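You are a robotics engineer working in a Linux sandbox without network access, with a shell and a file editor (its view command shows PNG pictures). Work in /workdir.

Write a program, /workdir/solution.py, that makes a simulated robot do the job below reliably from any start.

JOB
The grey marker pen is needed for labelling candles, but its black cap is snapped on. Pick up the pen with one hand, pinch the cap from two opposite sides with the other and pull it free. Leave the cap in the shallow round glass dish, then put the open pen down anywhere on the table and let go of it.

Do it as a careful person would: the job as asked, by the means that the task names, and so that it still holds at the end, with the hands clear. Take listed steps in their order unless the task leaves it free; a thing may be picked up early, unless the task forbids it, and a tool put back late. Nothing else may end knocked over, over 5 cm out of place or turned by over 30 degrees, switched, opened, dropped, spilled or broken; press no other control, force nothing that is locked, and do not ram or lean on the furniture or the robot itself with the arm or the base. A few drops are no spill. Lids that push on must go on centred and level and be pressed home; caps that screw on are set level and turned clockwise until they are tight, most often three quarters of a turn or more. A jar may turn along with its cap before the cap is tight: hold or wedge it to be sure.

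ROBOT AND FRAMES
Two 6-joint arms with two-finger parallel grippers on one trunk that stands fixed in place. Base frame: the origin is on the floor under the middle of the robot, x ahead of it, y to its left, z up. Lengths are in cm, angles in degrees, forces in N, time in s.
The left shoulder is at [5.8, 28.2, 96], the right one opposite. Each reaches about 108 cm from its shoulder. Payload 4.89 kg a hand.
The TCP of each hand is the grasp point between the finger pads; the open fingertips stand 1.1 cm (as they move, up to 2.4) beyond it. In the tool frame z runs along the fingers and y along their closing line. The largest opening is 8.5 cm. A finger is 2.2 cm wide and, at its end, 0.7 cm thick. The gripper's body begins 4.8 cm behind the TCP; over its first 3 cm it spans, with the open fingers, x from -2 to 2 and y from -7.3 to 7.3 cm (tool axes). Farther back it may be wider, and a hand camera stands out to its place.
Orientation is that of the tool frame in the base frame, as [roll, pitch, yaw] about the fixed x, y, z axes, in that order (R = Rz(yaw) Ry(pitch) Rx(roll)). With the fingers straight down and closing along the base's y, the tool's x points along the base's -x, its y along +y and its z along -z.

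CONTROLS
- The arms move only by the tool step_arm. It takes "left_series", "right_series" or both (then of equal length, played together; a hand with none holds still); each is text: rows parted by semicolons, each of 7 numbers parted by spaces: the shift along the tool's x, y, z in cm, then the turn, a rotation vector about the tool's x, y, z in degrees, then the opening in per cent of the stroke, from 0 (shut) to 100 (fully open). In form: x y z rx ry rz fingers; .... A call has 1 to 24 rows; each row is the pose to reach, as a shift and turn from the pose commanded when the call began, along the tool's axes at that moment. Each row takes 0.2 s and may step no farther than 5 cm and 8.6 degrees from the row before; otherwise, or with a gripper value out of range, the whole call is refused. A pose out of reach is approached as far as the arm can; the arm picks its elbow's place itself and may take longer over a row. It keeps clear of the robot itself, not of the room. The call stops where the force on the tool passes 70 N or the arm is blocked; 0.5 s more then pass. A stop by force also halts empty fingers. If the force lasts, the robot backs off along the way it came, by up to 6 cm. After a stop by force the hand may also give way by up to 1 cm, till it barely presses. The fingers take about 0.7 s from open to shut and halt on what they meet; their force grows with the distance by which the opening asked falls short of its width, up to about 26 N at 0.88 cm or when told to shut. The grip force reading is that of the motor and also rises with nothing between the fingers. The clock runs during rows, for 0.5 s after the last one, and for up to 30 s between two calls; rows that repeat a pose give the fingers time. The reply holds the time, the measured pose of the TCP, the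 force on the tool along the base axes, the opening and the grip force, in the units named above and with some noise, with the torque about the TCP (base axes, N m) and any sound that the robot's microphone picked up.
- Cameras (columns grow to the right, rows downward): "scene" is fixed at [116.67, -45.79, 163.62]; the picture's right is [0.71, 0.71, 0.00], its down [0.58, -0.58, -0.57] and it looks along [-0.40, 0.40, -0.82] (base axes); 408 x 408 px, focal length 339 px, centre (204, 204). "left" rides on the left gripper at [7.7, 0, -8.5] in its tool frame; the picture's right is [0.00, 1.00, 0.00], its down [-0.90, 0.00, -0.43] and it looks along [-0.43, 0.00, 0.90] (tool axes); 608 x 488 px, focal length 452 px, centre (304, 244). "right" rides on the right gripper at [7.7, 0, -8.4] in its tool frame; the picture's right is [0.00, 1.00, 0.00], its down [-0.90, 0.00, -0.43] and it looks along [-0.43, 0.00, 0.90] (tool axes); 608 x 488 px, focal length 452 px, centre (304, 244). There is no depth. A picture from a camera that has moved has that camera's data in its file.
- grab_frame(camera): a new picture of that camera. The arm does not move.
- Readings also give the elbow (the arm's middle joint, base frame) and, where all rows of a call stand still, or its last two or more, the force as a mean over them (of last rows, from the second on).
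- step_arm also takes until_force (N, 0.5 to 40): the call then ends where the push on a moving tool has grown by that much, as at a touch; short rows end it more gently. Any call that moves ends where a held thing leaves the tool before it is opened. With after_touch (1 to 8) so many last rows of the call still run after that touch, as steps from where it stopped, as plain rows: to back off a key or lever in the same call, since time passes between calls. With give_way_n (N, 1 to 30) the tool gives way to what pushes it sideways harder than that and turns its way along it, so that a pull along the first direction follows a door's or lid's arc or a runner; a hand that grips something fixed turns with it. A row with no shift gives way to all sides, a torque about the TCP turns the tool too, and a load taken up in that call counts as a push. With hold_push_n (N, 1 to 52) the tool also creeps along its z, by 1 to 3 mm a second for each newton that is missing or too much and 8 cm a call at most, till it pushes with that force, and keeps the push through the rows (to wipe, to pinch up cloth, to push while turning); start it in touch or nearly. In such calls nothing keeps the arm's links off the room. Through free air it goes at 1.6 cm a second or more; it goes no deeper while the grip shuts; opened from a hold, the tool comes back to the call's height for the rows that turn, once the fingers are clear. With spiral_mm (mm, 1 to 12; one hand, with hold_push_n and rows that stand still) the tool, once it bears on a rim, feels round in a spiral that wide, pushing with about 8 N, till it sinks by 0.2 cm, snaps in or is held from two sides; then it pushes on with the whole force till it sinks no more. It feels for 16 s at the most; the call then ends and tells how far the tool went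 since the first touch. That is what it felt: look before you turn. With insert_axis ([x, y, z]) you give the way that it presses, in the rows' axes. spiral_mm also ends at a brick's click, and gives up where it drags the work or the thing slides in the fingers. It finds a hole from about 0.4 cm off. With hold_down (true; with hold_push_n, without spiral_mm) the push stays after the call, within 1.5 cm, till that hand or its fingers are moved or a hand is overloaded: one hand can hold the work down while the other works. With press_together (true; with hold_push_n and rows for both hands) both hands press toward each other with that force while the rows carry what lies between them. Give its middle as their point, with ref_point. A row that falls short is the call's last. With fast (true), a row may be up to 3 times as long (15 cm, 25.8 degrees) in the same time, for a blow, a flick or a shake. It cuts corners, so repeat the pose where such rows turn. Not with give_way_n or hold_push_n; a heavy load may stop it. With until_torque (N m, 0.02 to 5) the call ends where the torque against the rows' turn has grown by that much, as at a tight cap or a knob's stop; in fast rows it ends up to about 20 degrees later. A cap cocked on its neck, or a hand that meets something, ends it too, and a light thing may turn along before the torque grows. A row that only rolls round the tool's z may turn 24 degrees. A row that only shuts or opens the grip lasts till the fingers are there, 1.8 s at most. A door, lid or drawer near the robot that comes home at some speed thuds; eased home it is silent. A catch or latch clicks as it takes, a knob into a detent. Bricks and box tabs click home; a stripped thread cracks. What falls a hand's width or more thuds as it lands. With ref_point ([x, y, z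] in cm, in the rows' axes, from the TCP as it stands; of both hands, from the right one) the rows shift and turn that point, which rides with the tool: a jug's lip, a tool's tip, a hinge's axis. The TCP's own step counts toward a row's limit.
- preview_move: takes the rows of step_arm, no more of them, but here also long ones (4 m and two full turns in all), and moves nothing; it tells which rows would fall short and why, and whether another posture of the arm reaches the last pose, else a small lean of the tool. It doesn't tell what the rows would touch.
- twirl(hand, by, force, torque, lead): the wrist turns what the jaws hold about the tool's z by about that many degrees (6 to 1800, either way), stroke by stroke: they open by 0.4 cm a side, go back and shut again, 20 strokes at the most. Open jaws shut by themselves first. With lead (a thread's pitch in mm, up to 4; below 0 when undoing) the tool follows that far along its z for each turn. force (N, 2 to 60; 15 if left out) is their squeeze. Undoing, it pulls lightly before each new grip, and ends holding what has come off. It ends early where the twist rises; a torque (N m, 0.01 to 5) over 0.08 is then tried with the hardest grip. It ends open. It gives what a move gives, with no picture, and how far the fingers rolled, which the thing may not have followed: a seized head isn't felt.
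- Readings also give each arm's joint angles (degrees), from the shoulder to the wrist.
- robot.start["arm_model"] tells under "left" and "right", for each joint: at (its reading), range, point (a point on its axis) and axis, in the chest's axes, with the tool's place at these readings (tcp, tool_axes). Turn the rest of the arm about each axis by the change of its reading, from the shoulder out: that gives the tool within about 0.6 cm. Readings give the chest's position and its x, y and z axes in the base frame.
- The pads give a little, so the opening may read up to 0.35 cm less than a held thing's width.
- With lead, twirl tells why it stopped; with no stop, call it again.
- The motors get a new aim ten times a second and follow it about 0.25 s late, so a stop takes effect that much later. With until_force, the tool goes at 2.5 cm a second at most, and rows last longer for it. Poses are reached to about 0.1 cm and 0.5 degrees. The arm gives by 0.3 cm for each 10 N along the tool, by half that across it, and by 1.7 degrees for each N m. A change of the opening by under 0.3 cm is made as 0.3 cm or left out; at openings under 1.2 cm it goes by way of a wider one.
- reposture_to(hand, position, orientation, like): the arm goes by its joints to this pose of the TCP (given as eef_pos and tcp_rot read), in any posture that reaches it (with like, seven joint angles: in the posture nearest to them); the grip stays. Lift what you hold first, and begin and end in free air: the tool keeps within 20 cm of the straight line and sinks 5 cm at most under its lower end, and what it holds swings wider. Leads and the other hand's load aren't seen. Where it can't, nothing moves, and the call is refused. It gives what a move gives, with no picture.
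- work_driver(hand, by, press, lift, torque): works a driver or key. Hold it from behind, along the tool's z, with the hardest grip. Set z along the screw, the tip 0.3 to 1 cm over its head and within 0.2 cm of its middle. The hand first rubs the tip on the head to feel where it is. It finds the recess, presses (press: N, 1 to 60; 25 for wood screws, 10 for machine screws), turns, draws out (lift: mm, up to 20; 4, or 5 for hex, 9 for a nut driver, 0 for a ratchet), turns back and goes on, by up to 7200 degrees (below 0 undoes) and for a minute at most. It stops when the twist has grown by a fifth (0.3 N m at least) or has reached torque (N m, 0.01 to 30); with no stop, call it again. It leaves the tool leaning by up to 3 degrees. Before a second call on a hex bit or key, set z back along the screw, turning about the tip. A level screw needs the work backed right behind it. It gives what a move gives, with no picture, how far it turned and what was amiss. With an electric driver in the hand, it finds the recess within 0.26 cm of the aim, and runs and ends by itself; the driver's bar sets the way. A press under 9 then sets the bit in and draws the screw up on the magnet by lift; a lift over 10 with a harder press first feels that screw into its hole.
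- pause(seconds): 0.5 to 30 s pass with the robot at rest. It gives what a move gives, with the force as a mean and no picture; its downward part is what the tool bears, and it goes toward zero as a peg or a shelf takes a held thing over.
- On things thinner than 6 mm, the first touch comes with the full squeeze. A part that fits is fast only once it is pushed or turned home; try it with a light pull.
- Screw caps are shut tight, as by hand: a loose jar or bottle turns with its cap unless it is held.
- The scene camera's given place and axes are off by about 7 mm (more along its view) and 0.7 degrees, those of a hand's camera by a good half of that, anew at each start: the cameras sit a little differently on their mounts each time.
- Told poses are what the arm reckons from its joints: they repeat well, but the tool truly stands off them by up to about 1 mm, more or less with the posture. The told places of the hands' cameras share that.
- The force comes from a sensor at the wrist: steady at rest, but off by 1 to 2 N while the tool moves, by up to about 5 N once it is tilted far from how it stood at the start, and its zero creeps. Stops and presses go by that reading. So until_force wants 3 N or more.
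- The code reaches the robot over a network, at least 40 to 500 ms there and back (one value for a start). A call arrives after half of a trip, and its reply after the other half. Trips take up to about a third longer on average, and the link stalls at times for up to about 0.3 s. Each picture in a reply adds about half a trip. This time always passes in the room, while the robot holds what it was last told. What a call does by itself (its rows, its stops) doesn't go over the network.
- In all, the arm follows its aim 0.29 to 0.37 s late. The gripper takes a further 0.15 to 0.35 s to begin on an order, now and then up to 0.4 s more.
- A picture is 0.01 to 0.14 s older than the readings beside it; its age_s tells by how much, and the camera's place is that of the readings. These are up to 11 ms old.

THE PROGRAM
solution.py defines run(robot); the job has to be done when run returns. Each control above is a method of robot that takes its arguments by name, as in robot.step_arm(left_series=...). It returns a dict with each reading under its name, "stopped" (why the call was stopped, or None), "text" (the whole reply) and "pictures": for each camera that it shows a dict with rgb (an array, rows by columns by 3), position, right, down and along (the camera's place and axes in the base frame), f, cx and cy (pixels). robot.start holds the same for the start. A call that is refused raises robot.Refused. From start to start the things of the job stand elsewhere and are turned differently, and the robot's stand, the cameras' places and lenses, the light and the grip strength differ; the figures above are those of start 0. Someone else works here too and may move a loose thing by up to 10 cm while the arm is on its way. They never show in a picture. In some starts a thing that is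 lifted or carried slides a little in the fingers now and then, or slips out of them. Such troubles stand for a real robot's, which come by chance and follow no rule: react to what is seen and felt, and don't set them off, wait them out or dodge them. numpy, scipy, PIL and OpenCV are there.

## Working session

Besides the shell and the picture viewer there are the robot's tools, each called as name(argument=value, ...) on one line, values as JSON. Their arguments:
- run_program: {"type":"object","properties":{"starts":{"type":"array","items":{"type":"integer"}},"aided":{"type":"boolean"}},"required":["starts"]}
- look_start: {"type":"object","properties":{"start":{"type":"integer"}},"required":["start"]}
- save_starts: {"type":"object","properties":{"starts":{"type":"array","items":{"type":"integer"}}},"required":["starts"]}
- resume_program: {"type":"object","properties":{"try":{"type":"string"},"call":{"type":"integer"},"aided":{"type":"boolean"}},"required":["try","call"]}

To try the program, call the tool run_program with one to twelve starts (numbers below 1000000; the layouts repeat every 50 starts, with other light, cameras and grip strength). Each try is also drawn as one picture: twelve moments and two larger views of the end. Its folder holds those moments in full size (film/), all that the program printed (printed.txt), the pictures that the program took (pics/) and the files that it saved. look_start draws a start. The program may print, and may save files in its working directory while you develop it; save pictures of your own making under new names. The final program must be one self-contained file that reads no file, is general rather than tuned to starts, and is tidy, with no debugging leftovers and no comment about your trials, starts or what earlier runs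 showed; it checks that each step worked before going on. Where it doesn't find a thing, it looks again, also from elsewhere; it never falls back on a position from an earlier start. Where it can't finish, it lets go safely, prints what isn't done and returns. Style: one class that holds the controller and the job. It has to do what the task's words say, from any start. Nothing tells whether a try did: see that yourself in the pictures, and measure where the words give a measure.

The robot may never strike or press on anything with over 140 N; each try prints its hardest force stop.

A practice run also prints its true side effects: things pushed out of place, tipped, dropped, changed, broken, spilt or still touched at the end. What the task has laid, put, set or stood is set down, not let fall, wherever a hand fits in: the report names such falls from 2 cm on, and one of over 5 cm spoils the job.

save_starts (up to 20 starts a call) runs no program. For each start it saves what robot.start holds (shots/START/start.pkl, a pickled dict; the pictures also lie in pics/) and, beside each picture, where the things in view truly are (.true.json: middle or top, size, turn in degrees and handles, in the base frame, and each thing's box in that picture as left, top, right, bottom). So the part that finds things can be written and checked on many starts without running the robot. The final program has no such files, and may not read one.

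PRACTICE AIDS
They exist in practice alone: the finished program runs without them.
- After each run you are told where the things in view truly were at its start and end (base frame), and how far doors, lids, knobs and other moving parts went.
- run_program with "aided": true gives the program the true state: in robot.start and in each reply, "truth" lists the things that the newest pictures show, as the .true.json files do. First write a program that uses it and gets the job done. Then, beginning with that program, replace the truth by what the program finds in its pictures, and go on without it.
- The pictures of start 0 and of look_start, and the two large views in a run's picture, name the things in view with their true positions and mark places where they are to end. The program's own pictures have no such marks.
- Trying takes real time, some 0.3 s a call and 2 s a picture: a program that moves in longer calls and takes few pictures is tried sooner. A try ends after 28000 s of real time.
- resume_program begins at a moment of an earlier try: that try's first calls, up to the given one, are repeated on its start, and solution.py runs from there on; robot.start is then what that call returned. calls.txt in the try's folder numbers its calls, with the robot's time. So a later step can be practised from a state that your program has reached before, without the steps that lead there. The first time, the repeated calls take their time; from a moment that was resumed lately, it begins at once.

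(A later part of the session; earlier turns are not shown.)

```bash
cd /workdir; ls; ls dev runs; wc -l dev/*.py; cat dev/mk.sh; cat dev/p1.py
```

```text
dev
pics
runs
shots
solution.py
start0
dev:
010_start0.pkl
010_start18.pkl
010_start4.pkl
010_start7.pkl
base.py
c_011_start1.pkl
c_011_start10.pkl
c_011_start12.pkl
c_011_start14.pkl
c_011_start15.pkl
c_011_start3.pkl
c_011_start5.pkl
c_011_start8.pkl
c_012_start1.pkl
c_012_start10.pkl
c_012_start17.pkl
c_012_start8.pkl
cal.pkl
dbg.py
e1.py
e2.py
e3.py
e4.py
e5.py
mk.sh
mont.py
off.py
p1.py
p2.py
p3.py
sim.py
vis.py

runs:
002_start0
005_start13
006_start13
007_start13
008_start13
009_start6
010_start0
010_start11
010_start16
010_start18
010_start2
010_start4
010_start7
010_start9
011_start1
011_start10
011_start12
011_start14
011_start15
011_start3
011_start5
011_start8
012_start1
012_start10
012_start17
012_start8
013_start0
013_start13
014_start8
015_start8
   89 dev/base.py
   54 dev/dbg.py
   19 dev/e1.py
   26 dev/e2.py
   13 dev/e3.py
   14 dev/e4.py
   17 dev/e5.py
   10 dev/mont.py
   28 dev/off.py
  200 dev/p1.py
  305 dev/p2.py
  494 dev/p3.py
   20 dev/sim.py
  225 dev/vis.py
 1514 total
cd /workdir; cat dev/p1.py dev/p2.py dev/p3.py $1 > solution.py; python3 -c "import ast;ast.parse(open('solution.py').read())"
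"""Uncap the marker pen, leave its cap in the glass dish and lay the open pen on the table.

Lengths are in cm, angles in degrees, places in the base frame.
"""
import itertools
from types import SimpleNamespace

import cv2
import numpy as np
from scipy import ndimage
from scipy.optimize import least_squares
from scipy.spatial import cKDTree
from scipy.spatial.transform import Rotation

UP = np.array([0.0, 0.0, 1.0])
OTHER = {"left": "right", "right": "left"}

# The pen and its parts, as stretches of its axis. That runs from the cap's middle to the rear end.
CAP, BARREL, PEN = (-1.85, 1.85), (-0.45, 12.05), (-1.85, 12.05)
PEN_RADIUS = 0.55
# The dish: the radii of its flat bottom and its rim, and their heights over the table.
DISH_RADII, DISH_HEIGHTS = (2.9, 4.22), (0.3, 1.25)

# The arm's links, the joints that move, and the hand camera's place and axes in the tool frame.
UPPER_ARM, FOREARM, WRIST_OFFSET, WRIST, TOOL = 42.5, 39.2, 13.4, 10.0, 24.2
JOINTS = [0, 1, 3, 4, 5, 6]
STROKE = 8.5
CAMERA_AT = np.array([7.68, 0.0, -8.46])
CAMERA_AXES = Rotation.from_euler("zy", [90, -25.49], degrees=True).as_matrix()

# Postures with the hand high over the table: at rest, and two arcs along which the base joint
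# sweeps the camera by the given step while the arm alternates between two postures.
REST = np.array([-20.0, 10, 80, 92, 90, 0])
ARCS = ((5.0, (25, 51, 77, 90, 0), (32, 39, 72, 90, 0)), (-3.7, (28, 60, 119, 90, 168), (35, 50, 116, 90, 168)))

# The mapped part of the room, and the size of the map's cells.
MAP_LOW, MAP_HIGH, CELL = np.array([55.0, -75, 70]), np.array([140.0, 65, 112]), 0.5

BLOCKED = 100.0     # a plan that costs this much would touch something or is out of reach
OPEN = 3.6          # the opening with which a hand goes round the pen
STANDOFF = 7.0      # how far from its goal a hand stops to look
SIDESTEP = 3.5      # how far it steps to either side for two views
PULL = 4.5          # how far the cap is pulled
LOOSE = 0.6         # how far short of its seat the cap hangs loosely on the nib
SAFE_SLOPE = 22.0   # the pen may point down this steeply and keep a loose cap


# ---------------------------------------------------------------------------------------------
# Geometry

def dot(a, b):
    return (a * b).sum(-1)


def length(v):
    return np.linalg.norm(v, axis=-1)


def unit(v):
    return v / length(v)[..., None]


def apply(axes, v):
    return (axes @ v[..., None])[..., 0]


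def heading(yaw, dip):
    """The direction with this compass angle that points `dip` below the horizon."""
    yaw, dip = np.broadcast_arrays(np.radians(yaw), np.radians(dip))
    return np.stack([np.cos(yaw) * np.cos(dip), np.sin(yaw) * np.cos(dip), -np.sin(dip)], -1)


def yaw_dip(direction):
    x, y, z = np.moveaxis(direction, -1, 0)
    return np.degrees(np.arctan2(y, x)), np.degrees(np.arctan2(-z, np.hypot(x, y)))


def turned(order, *angles):
    """Rotation matrices from turns about the named axes, each taken in the frame left by the last."""
    angles = np.stack(np.broadcast_arrays(*angles), -1)
    flat = Rotation.from_euler(order, angles.reshape(-1, len(order)), degrees=True).as_matrix()
    return flat.reshape(angles.shape[:-1] + (3, 3))


def lattice(low, high, step):
    return np.stack(np.meshgrid(*[np.arange(a, b, step) for a, b in zip(low, high)], indexing="ij"), -1)


def climb(score, start, spread, rounds=12, count=300):
    """Maximise a vectorised score by the cross-entropy method; gives the best point and its score."""
    rng = np.random.default_rng(0)
    best = mean = np.array(start, float)
    scatter = np.diag(np.square(spread))
    for _ in range(rounds):
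        trials = rng.multivariate_normal(mean, scatter, count)
        trials[0] = best
        scores = score(trials)
        elite = trials[np.argsort(-scores)[:count // 10]]
        offsets = elite - mean
        best, mean = elite[0], elite.mean(0)
        scatter = 0.85 * offsets.T @ offsets / len(elite) + 0.15 * scatter
    return best, scores.max()


# ---------------------------------------------------------------------------------------------
# Kinematics and the robot's shape

def forward(arm, q):
    """The TCP, the tool's axes, and the elbow and the three wrist joints at joint angles q."""
    bearing = heading(arm.side * q[..., 0], 0)
    across = np.cross(UP, bearing)
    q = np.radians(q)[..., None]

    def link(angle):
        return bearing * np.sin(angle) + UP * np.cos(angle)

    bend = q[..., 1, :] + q[..., 2, :]
    neck = link(bend - q[..., 3, :] + np.pi / 2)
    elbow = arm.base + UPPER_ARM * link(q[..., 1, :])
    wrist1 = elbow + FOREARM * link(bend)
    wrist2 = wrist1 + arm.side * WRIST_OFFSET * across
    wrist3 = wrist2 + WRIST * neck
    z = np.sin(q[..., 4, :]) * np.cross(across, neck) + arm.side * np.cos(q[..., 4, :]) * across
    x = -np.cos(q[..., 5, :]) * neck - arm.side * np.sin(q[..., 5, :]) * np.cross(z, neck)
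    return wrist3 + TOOL * z, np.stack([x, np.cross(z, x), z], -1), (elbow, wrist1, wrist2, wrist3)


def inverse(arm, tcp, axes):
    """The joint angles (elbow up) for a pose, and how much farther the arm could stretch."""
    x, z = axes[..., 0], axes[..., 2]
    wrist3 = tcp - TOOL * z - arm.base
    swing = np.arcsin(np.clip(arm.side * WRIST_OFFSET / length(wrist3[..., :2]), -1, 1))
    yaw = np.arctan2(wrist3[..., 1], wrist3[..., 0]) - swing
    bearing = heading(np.degrees(yaw), 0)
    across = np.cross(UP, bearing)
    neck = unit(np.cross(z, across))
    out, up = dot(wrist3 - WRIST * neck, bearing), (wrist3 - WRIST * neck)[..., 2]
    span = np.hypot(out, up)
    elbow = np.arccos(np.clip((span ** 2 - UPPER_ARM ** 2 - FOREARM ** 2) / (2 * UPPER_ARM * FOREARM), -1, 1))
    shoulder = np.arctan2(out, up) - np.arctan2(FOREARM * np.sin(elbow), UPPER_ARM + FOREARM * np.cos(elbow))
    pitch = shoulder + elbow + np.pi / 2 - np.arctan2(dot(neck, bearing), neck[..., 2])
    sway = np.arccos(np.clip(arm.side * dot(z, across), -1, 1))
    roll = np.arctan2(-arm.side * dot(x, np.cross(z, neck)), -dot(x, neck))
    q = np.degrees(np.stack([arm.side * yaw, shoulder, elbow, pitch, sway, roll], -1))
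    return q, UPPER_ARM + FOREARM - span


def fingertip(width):
    """How far the fingertips stand beyond the TCP at this opening."""
    return np.sqrt(5.7 ** 2 - (width / 2 - 0.55) ** 2) - 3.26


def hand_shape(width):
    """Balls that cover the hand: x, y, z in the tool frame, radius, and the room wished around each."""
    y, z = width / 2, fingertip(width)
    finger = [(x, y + 0.35, z - back, 0.4, 0.5) for x in (-0.7, 0.7) for back in (0.4, 1.4, 2.4)]
    finger += [(0, y + 0.95, z - 3.0, 1.1, 0.7), (0, y + 1.6, z - 4.8, 1.6, 1.0),
               (0, y / 2 + 1.0, z / 2 - 6.1, 2.1, 1.0), (0, 0.7 * y + 3.7, 1.3 * z - 7.8, 1.5, 1.0),
               (0, 0.15 * y + 5.5, 1.8 * z - 10.6, 1.5, 1.2)]
    body = [(0, 0, -back, 4.2, 1.5) for back in (10, 13.5, 17, 20.5, 24.2, 28)]
    body += [(-3.2, 0, -9.7, 2.9, 1.5), (4.8, 0, -11, 2.4, 1.5), (8.3, 1, -9.7, 2.5, 1.5), (8.3, -1, -9.7, 2.5, 1.5)]
    return np.concatenate([finger, np.multiply(finger, [1, -1, 1, 1, 1]), body])


def robot_shape(arm, q, width, load):
    """Balls that cover an arm, its hand and its load: centres, radii and the room wished."""
    tcp, axes, (elbow, wrist1, wrist2, wrist3) = forward(arm, q)
    balls = hand_shape(width)
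    if load:
        first, last = load.span[0] + 0.4, load.span[1] - 0.4
        steps = np.linspace(first, last, 2 + int((last - first) / 1.3))
        balls = np.concatenate([balls, [(*(load.at + t * load.axis), PEN_RADIUS, 0.8) for t in steps]])
    links = [elbow + t * (wrist1 - elbow) for t in np.linspace(0.3, 0.9, 6)]
    links += [wrist1 + t * (wrist2 - wrist1) for t in (-0.35, 0, 0.35, 0.7)]
    links += [wrist2 + t * (wrist3 - wrist2) for t in (-0.4, 0, 0.5)]
    centres = np.concatenate([tcp[..., None, :] + balls[:, :3] @ np.swapaxes(axes, -1, -2), np.stack(links, -2)], -2)
    return centres, np.r_[balls[:, 3], [4.3] * len(links)], np.r_[balls[:, 4], [2.0] * len(links)]


def grasp_pose(point, inward, tilt, lean, flip, depth):
    """The pose that pinches a rod at `point`, the fingertips `depth` past its axis.

    `inward` runs along the rod to its other end. The hand comes from above, tilted about the rod
    and leaning toward `inward`; its camera is on the inward side, or with flip = 180 on the other.
    """
    axes = turned("ZY", *yaw_dip(inward)) @ turned("XYZ", 180 + tilt, lean, flip)
    return point - np.asarray(fingertip(2 * PEN_RADIUS) - depth)[..., None] * axes[..., 2], axes


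def carry_pose(load, middle, yaw, dip, roll):
    """The pose that brings a held part to this place and heading; at roll 0 the hand is above it."""
    side = np.array([0.0, 1, 0]) * np.sign(load.axis[0] + load.axis[2])
    side = unit(side - load.axis * dot(side, load.axis))
    axes = turned("ZYX", yaw, dip, 180 + roll) @ np.array([load.axis, side, np.cross(load.axis, side)])
    return middle - apply(axes, load.at), axes


def stretch(pen, span):
    """Points along a part of the pen at this pose (the cap's middle, yaw and dip)."""
    return pen[..., None, :3] + heading(pen[..., 3:4], pen[..., 4:5]) * np.linspace(*span, 15)[:, None]
```

```bash
cd /workdir; cat dev/p2.py
```

```text
# ---------------------------------------------------------------------------------------------
# Pictures

def make_view(hand, picture, mount, shapes):
    """A picture with its camera's pose; its mask leaves out what the given balls hide."""
    rgb = np.asarray(picture["rgb"], np.uint8)
    axes = Rotation.from_matrix(np.column_stack([picture["right"], picture["down"], picture["along"]]))
    view = SimpleNamespace(hand=hand, told=(np.array(picture["position"]), axes.as_matrix()), f=picture["f"],
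                           centre=np.array([picture["cx"], picture["cy"]]) - 0.5,
                           grey=cv2.cvtColor(rgb, cv2.COLOR_RGB2GRAY), mask=np.ones(rgb.shape[:2], np.uint8))
    remount(view, mount)
    for centres, radii, _ in shapes:
        depths = (centres - view.at) @ view.axes[:, 2]
        for pixel, radius, depth in zip(project(view, centres), radii, depths):
            if depth > radius + 2:
                cv2.circle(view.mask, tuple(int(p) for p in pixel), int(view.f * (radius + 0.15) / depth), 0, -1)
    view.log = np.log(cv2.GaussianBlur(rgb.astype(np.float32), (0, 0), 0.7) + 20)
    view.light = view.log.mean(-1)
    view.level = np.percentile(view.light[::4, ::4], 75)
    return view


def remount(view, mount):
    """Correct the told pose of the camera by the shift and turn of its mount."""
    at, axes = view.told
    view.at = at + axes @ mount[:3]
    view.axes = axes @ Rotation.from_rotvec(mount[3:], degrees=True).as_matrix()


def project(view, points):
    local = (points - view.at) @ view.axes
    return local[..., :2] / np.maximum(local[..., 2:], 1e-3) * view.f + view.centre


def rays(view, pixels):
    flat = (pixels - view.centre) / view.f
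    return np.concatenate([flat, np.ones_like(flat[..., :1])], -1) @ view.axes.T


def at_height(view, pixels, z):
    ray = rays(view, pixels)
    return view.at + ray * ((z - view.at[2]) / np.minimum(ray[..., 2], -1e-3))[..., None]


def plane_to_picture(view, z):
    lens = np.array([[view.f, 0, view.centre[0]], [0, view.f, view.centre[1]], [0, 0, 1]])
    return lens @ view.axes.T @ np.array([[1, 0, -view.at[0]], [0, 1, -view.at[1]], [0, 0, z - view.at[2]]])


def warp(image, homography, shape):
    return cv2.warpPerspective(image, homography, shape[::-1], flags=cv2.INTER_LINEAR | cv2.WARP_INVERSE_MAP)


def from_above(view, image, cells, z):
    """The image as it falls on a level lattice of cells at height z."""
    (x, y), step = cells[0, 0], cells[1, 0, 0] - cells[0, 0, 0]
    return warp(image, plane_to_picture(view, z) @ [[0, step, x], [step, 0, y], [0, 0, 1]], cells.shape[:2])


def sample(image, pixels):
    """The image's values at any array of pixel places; zero outside it."""
    flat = pixels.reshape(-1, 2).astype(np.float32)
    table = np.pad(flat, ((0, -len(flat) % 1024), (0, 0))).reshape(-1, 1024, 2)
    values = cv2.remap(image, table, None, cv2.INTER_LINEAR).reshape((-1,) + image.shape[2:])
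    return values[:len(flat)].reshape(pixels.shape[:-1] + image.shape[2:])


def gradient(image):
    return np.stack([cv2.Sobel(image, cv2.CV_32F, 1, 0), cv2.Sobel(image, cv2.CV_32F, 0, 1)], -1) / 8


def showing(views, point, count):
    """Some of the views that show the point: near ones, from directions as different as may be."""
    def worth(view):
        sight = unit(point - view.at)
        return min((length(sight - unit(point - other.at)) for other in chosen), default=1) / length(point - view.at)

    views, chosen = [view for view in views if sample(view.mask, project(view, point))], []
    for _ in range(min(count, len(views))):
        chosen.append(max(views, key=worth))
    return chosen


def mount_shift(views, turn):
    """The camera's shift on its mount, from where the edges of the open fingers show."""
    edges = np.median([gradient(np.log(view.grey + np.float32(12))) for view in views], 0).astype(np.float32)
    camera = SimpleNamespace(told=(CAMERA_AT, CAMERA_AXES), f=views[0].f, centre=views[0].centre)
    remount(camera, np.r_[0, 0, 0, turn])
    outline = np.array([[(-1.1, 4.26, 0.4), (-1.1, 4.26, -1.6), (0, -1, 0)],
                        [(0.5, 4.26, 1.1), (-0.5, 4.26, 1.1), (0, -1, 0)],
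                        [(0.93, 4.35, 0.93), (0.93, 4.9, 0.93), (1, 0, 1)]])
    first, last, outward = np.concatenate([outline, outline * [1, -1, 1]]).transpose(1, 0, 2)
    points = np.linspace(first, last, 12, axis=1)
    normal = unit(project(camera, last) - project(camera, first))[:, ::-1] * [1, -1]
    normal *= np.sign(dot(normal, project(camera, first + 0.1 * outward) - project(camera, first)))[:, None]
    shift = np.zeros(3)
    for reach, step, blur in ((1.2, 0.08, 2.5), (0.12, 0.015, 1.0)):
        trials = shift + lattice([-reach] * 3, [reach + step / 2] * 3, step).reshape(-1, 3)
        pixels = project(camera, points - (trials @ CAMERA_AXES.T)[:, None, None])
        rise = dot(sample(cv2.GaussianBlur(edges, (0, 0), blur), pixels), normal[:, None])
        shift = trials[np.sqrt(np.maximum(rise, 0)).mean((1, 2)).argmax()]
    return shift


def calibrate(views):
    """How both cameras sit on their mounts: turns from matched features, shifts from the fingers."""
    def miss(one, two, first, second):
        baseline, ray = two.at - one.at, rays(two, second)
        plane, other_plane = np.cross(baseline, rays(one, first)), np.cross(baseline, ray)
        scale = np.hypot(length(plane @ two.axes[:, :2]), length(other_plane @ one.axes[:, :2]))
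        return dot(plane, ray) * one.f / scale

    def misses(turns):
        mounts["left"][3:], mounts["right"][3:] = turns[:3], turns[3:]
        for view in views:
            remount(view, mounts[view.hand])
        return np.concatenate([miss(*pair) for pair in pairs] + [turns])

    sift, features, pairs = cv2.SIFT_create(900, contrastThreshold=0.02), [], []
    for view in views:
        spots, looks = sift.detectAndCompute(view.grey, view.mask)
        if len(spots) >= 8:
            features.append((view, np.array([spot.pt for spot in spots]) - 0.25, looks))
    for (one, spots, looks), (two, other_spots, other_looks) in itertools.combinations(features, 2):
        if 4 < length(one.at - two.at) < 40:
            nearest = cv2.BFMatcher().knnMatch(looks, other_looks, 2)
            matches = [a for a, b in nearest if a.distance < 0.7 * b.distance]
            first, second = spots[[m.queryIdx for m in matches]], other_spots[[m.trainIdx for m in matches]]
            near = np.abs(miss(one, two, first, second)) < 15
            if near.sum() >= 8:
                pairs.append((one, two, first[near], second[near]))
    mounts, turns = {hand: np.zeros(6) for hand in OTHER}, np.zeros(6)
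    for scale in (1.5, 0.5, 0.4):
        for hand, mount in mounts.items():
            mount[:3] = mount_shift([view for view in views if view.hand == hand], mount[3:])
        turns = least_squares(misses, turns, loss="cauchy", f_scale=scale, max_nfev=12).x
        misses(turns)
    return mounts


def edge_points(view, views, scale=0.67, window=(7, 7)):
    """Where the view's edges lie in the room, by sweeping a level plane through its neighbours."""
    def texture(of):
        grey = cv2.GaussianBlur(of.grey.astype(np.float32), (0, 0), 0.6)
        grey = np.log(cv2.resize(grey, None, fx=scale, fy=scale, interpolation=cv2.INTER_AREA) + 25)
        mask = cv2.resize(of.mask, grey.shape[::-1], interpolation=cv2.INTER_NEAREST)
        detail = grey - cv2.GaussianBlur(grey, (0, 0), 2.5)
        return grey, mask, mask * detail / np.sqrt(cv2.blur(detail ** 2, window) + 0.008 ** 2)

    grey, mask, own = texture(view)
    strength = length(gradient(grey))
    edge = (strength > np.maximum(0.016, 0.7 * cv2.dilate(strength, None))) & (cv2.erode(mask, np.ones((9, 9))) > 0)
    index = np.flatnonzero(edge)
    pixels = (np.argwhere(edge)[:, ::-1] + 0.5) / scale - 0.5
    neighbours = sorted(views, key=lambda other: length(other.at - view.at))[1:5]
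    shrink = np.array([[scale, 0, scale / 2 - 0.5], [0, scale, scale / 2 - 0.5], [0, 0, 1]])
    heights = view.at[2] - 1 / np.linspace(1 / (view.at[2] - 40), 1 / max(view.at[2] - 106, 16), 90)
    match = np.empty((len(heights), len(neighbours), len(index)), np.float32)
    for n, other in enumerate(neighbours):
        pattern = texture(other)[2]
        for k, z in enumerate(heights):
            link = shrink @ plane_to_picture(other, z) @ np.linalg.inv(shrink @ plane_to_picture(view, z))
            seen = warp(pattern, link, own.shape)
            power = cv2.blur(seen * seen, window).ravel()[index] + 0.1
            match[k, n] = cv2.blur(seen * own, window).ravel()[index] / np.sqrt(power)
    match = np.sort(match, 1)[:, -2:].mean(1) / np.sqrt(cv2.blur(own * own, window).ravel()[index] + 0.1)
    levels, level = np.arange(len(heights)), match[1:-1].argmax(0) + 1
    below, best, above = (match[level + k, np.arange(len(index))] for k in (-1, 0, 1))
    rival = np.where(np.abs(levels[:, None] - level) > 4, match, 0).max(0)
    sure = (best > 0.65) & (best > rival + 0.08) & (best > np.maximum(below, above))
    level = level + 0.5 * (below - above) / np.minimum(below - 2 * best + above, -1e-6)
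    return at_height(view, pixels[sure], np.interp(level[sure], levels, heights))


def point_cloud(views):
    """The edge points on which at least three views agree."""
    clouds = [edge_points(view, views) for view in views]
    points = np.concatenate(clouds)
    votes = sum(cKDTree(cloud).query(points, distance_upper_bound=0.45)[0] < 1 for cloud in clouds)
    return points[(votes >= 3) & (points > MAP_LOW).all(1) & (points < MAP_HIGH).all(1)]


def peaks(scores, apart, count):
    """The indices of the highest scores that lie some cells apart."""
    tops = np.argwhere((scores == ndimage.maximum_filter(scores, 2 * apart + 1)) & (scores > 0))
    return sorted(map(tuple, tops), key=lambda index: -scores[index])[:count]


def rim_scores(views, centres):
    """How clearly the views show the dish's rim, a thin dark ring, around each of these centres."""
    spokes, found, seen = heading(np.arange(0, 360, 6), 0), 0, 25
    for view in views:
        rings = [project(view, centres[:, None] + spokes * (DISH_RADII[1] + d)) for d in (-0.3, 0, 0.3)]
        inner, middle, outer = (sample(view.light, ring) for ring in rings)
        clear = sample(view.mask, rings[0]) * sample(view.mask, rings[2])
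        found += (np.tanh(np.maximum(np.minimum(inner, outer) - middle, 0) / 0.07) * clear).sum(1)
        seen += clear.sum(1)
    return found / seen


def find_rim(views, low, high, z):
    """The centre of the dish's rim, within a rectangle and near height z, and its score."""
    step = 0.15
    cells = lattice(low, high, step)

    def moved(image, offset):
        return cv2.warpAffine(image, np.c_[np.eye(2), offset[1::-1] / step], image.shape[::-1])

    maps = [(from_above(view, view.light, cells, z),
             from_above(view, cv2.erode(view.mask, np.ones((9, 9)), borderValue=0), cells, z)) for view in views]
    maps = [(light, mask) for light, mask in maps if mask.any()]
    votes = np.zeros(cells.shape[:2], np.float32)
    for spoke in heading(np.arange(0, 180, 9), 0):
        line, seen = np.zeros_like(votes), 0.5
        for light, mask in maps:
            dip = np.minimum(moved(light, 0.3 * spoke), moved(light, -0.3 * spoke)) - light
            line += np.tanh(np.maximum(dip, 0) / 0.07) * mask
            seen += mask
        line = np.minimum(cv2.dilate(line / seen, np.ones((2, 2))), 0.55)
        votes += moved(line, DISH_RADII[1] * spoke) + moved(line, -DISH_RADII[1] * spoke)
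    fits = [(None, 0.0)]
    for index in peaks(votes, 12, 4):
        near = showing(views, np.r_[cells[index], z], 8) or views[:8]
        fits.append(climb(lambda c: rim_scores(near, c), np.r_[cells[index], z], (0.15, 0.15, 0.2), 6, 150))
    return max(fits, key=lambda fit: fit[1])


def pen_scores(views, poses, span, blur):
    """How well the views show this part of the pen at each pose (the cap's middle, yaw and dip).

    The cap is dark against its surroundings; the barrel is light and has an edge on both sides.
    """
    middle, axis = poses[:, None, :3], heading(poses[:, 3], poses[:, 4])[:, None]
    cap = middle + axis * np.linspace(-1.2, 1.65, 6)[:, None]
    barrel = middle + axis * np.linspace(2.3, 11.2, 14)[:, None]
    found, seen = 0, 1.0
    for view in views:
        def across(image, points, offset):
            outer, inner = project(view, points + offset), project(view, points - offset)
            return sample(image, outer) - sample(image, inner), sample(view.mask, outer) * sample(view.mask, inner)

        def shade(points):
            pixels = project(view, points)
            return sample(view.light, pixels) - view.level, sample(view.mask, pixels)

        sight = unit(middle - view.at)
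        side, slant = unit(np.cross(axis, sight)), dot(axis, sight)[..., None]
        gap = np.maximum(blur, 1.3 * length(middle - view.at)[..., None] / view.f)
        lengthen = 1 / np.sqrt(1.01 - slant ** 2)
        ends, bulge = middle + side * np.array([[-0.25], [0], [0.25]]), 0.4 * slant * lengthen
        cues = []
        if span != BARREL:
            borders = [(cap + s * side * PEN_RADIUS, s * side * gap) for s in (1, -1)]
            borders.append((ends + axis * (CAP[0] - np.abs(bulge)), -axis * gap * lengthen))
            borders.append((ends + axis * (CAP[1] + (np.abs(bulge) if span == CAP else -bulge)), axis * gap * lengthen))
            for points, offset in borders:
                rise, clear = across(view.light, points, offset)
                cues.append((np.tanh(rise / 0.6), clear))
            tone, clear = shade(cap)
            cues.append((np.clip(-(tone + 0.6) / 0.4, -1, 1), clear))
        if span != CAP:
            for s in (1, -1):
                rise, clear = across(view.log, barrel + s * side * PEN_RADIUS, s * side * gap * 0.8)
                cues.append((np.tanh(length(2.5 * rise - 2 * rise.mean(-1, keepdims=True)) / 0.2), clear))
            tone, clear = shade(barrel)
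            cues.append((np.clip((tone + 0.9) / 0.4, -1, 1), clear))
        found += sum((value * clear).mean(1) for value, clear in cues)
        seen += sum(0.8 * clear.mean(1) + 0.2 for _, clear in cues)
    return found / seen


def fit_pen(views, pose, spread, span):
    """The pose near this one that fits the views best, and its score."""
    for blur, share in ((0.35, 1.0), (0.16, 0.35), (0.08, 0.15)):
        pose, _ = climb(lambda poses: pen_scores(views, poses, span, blur), pose, share * np.array(spread), 6)
    return pose, pen_scores(views, pose[None], span, 0.16)[0]


def find_cap(views, low, high, heights, span):
    """The pose and score of the cap, alone or on the pen, within a rectangle and these heights."""
    cells, yaws = lattice(low, high, 0.25), np.arange(0, 180, 15)
    patch, kernels = lattice((-3, -3), (3.1, 3.1), 0.25), []
    for yaw in yaws:
        along, aside = np.abs(patch @ heading(yaw, 0)[:2]), np.abs(patch @ heading(yaw + 90, 0)[:2])
        inside = (along < 1.6) & (aside < 0.4)
        around = (along < 2.9) & (aside < 1.4) & ((aside > 0.85) | (along > 2.2))
        kernels.append(inside / inside.sum() - around / around.sum())
    darks = [np.clip((view.level - 0.45 - view.light) / 0.5, 0, 1).astype(np.float32) * view.mask for view in views]
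    fits, scores = [(None, 0.0)], []
    for z in heights:
        count = np.sum([from_above(view, view.mask, cells, z) for view in views], 0)
        dark = sum(from_above(view, dark, cells, z) for view, dark in zip(views, darks)) / np.maximum(count, 2)
        scores.append([cv2.filter2D(dark.astype(np.float32), -1, kernel) for kernel in kernels])
    scores = np.array(scores)
    for index in peaks(scores.max((0, 1)) - 0.3, 6, 6):
        level, turn = np.unravel_index(scores[..., index[0], index[1]].argmax(), scores.shape[:2])
        middle = np.r_[cells[index], heights[level]]
        near = showing(views, middle, 8)
        if len(near) >= 2:
            poses = np.array([np.r_[middle, yaws[turn] + d + half, 0] for d in range(-12, 13, 3) for half in (0, 180)])
            pose = poses[pen_scores(near, poses, span, 0.35).argmax()]
            fits.append(fit_pen(near, pose, (0.3, 0.3, 0.4, 4, 4), span))
    return max(fits, key=lambda fit: fit[1])
```

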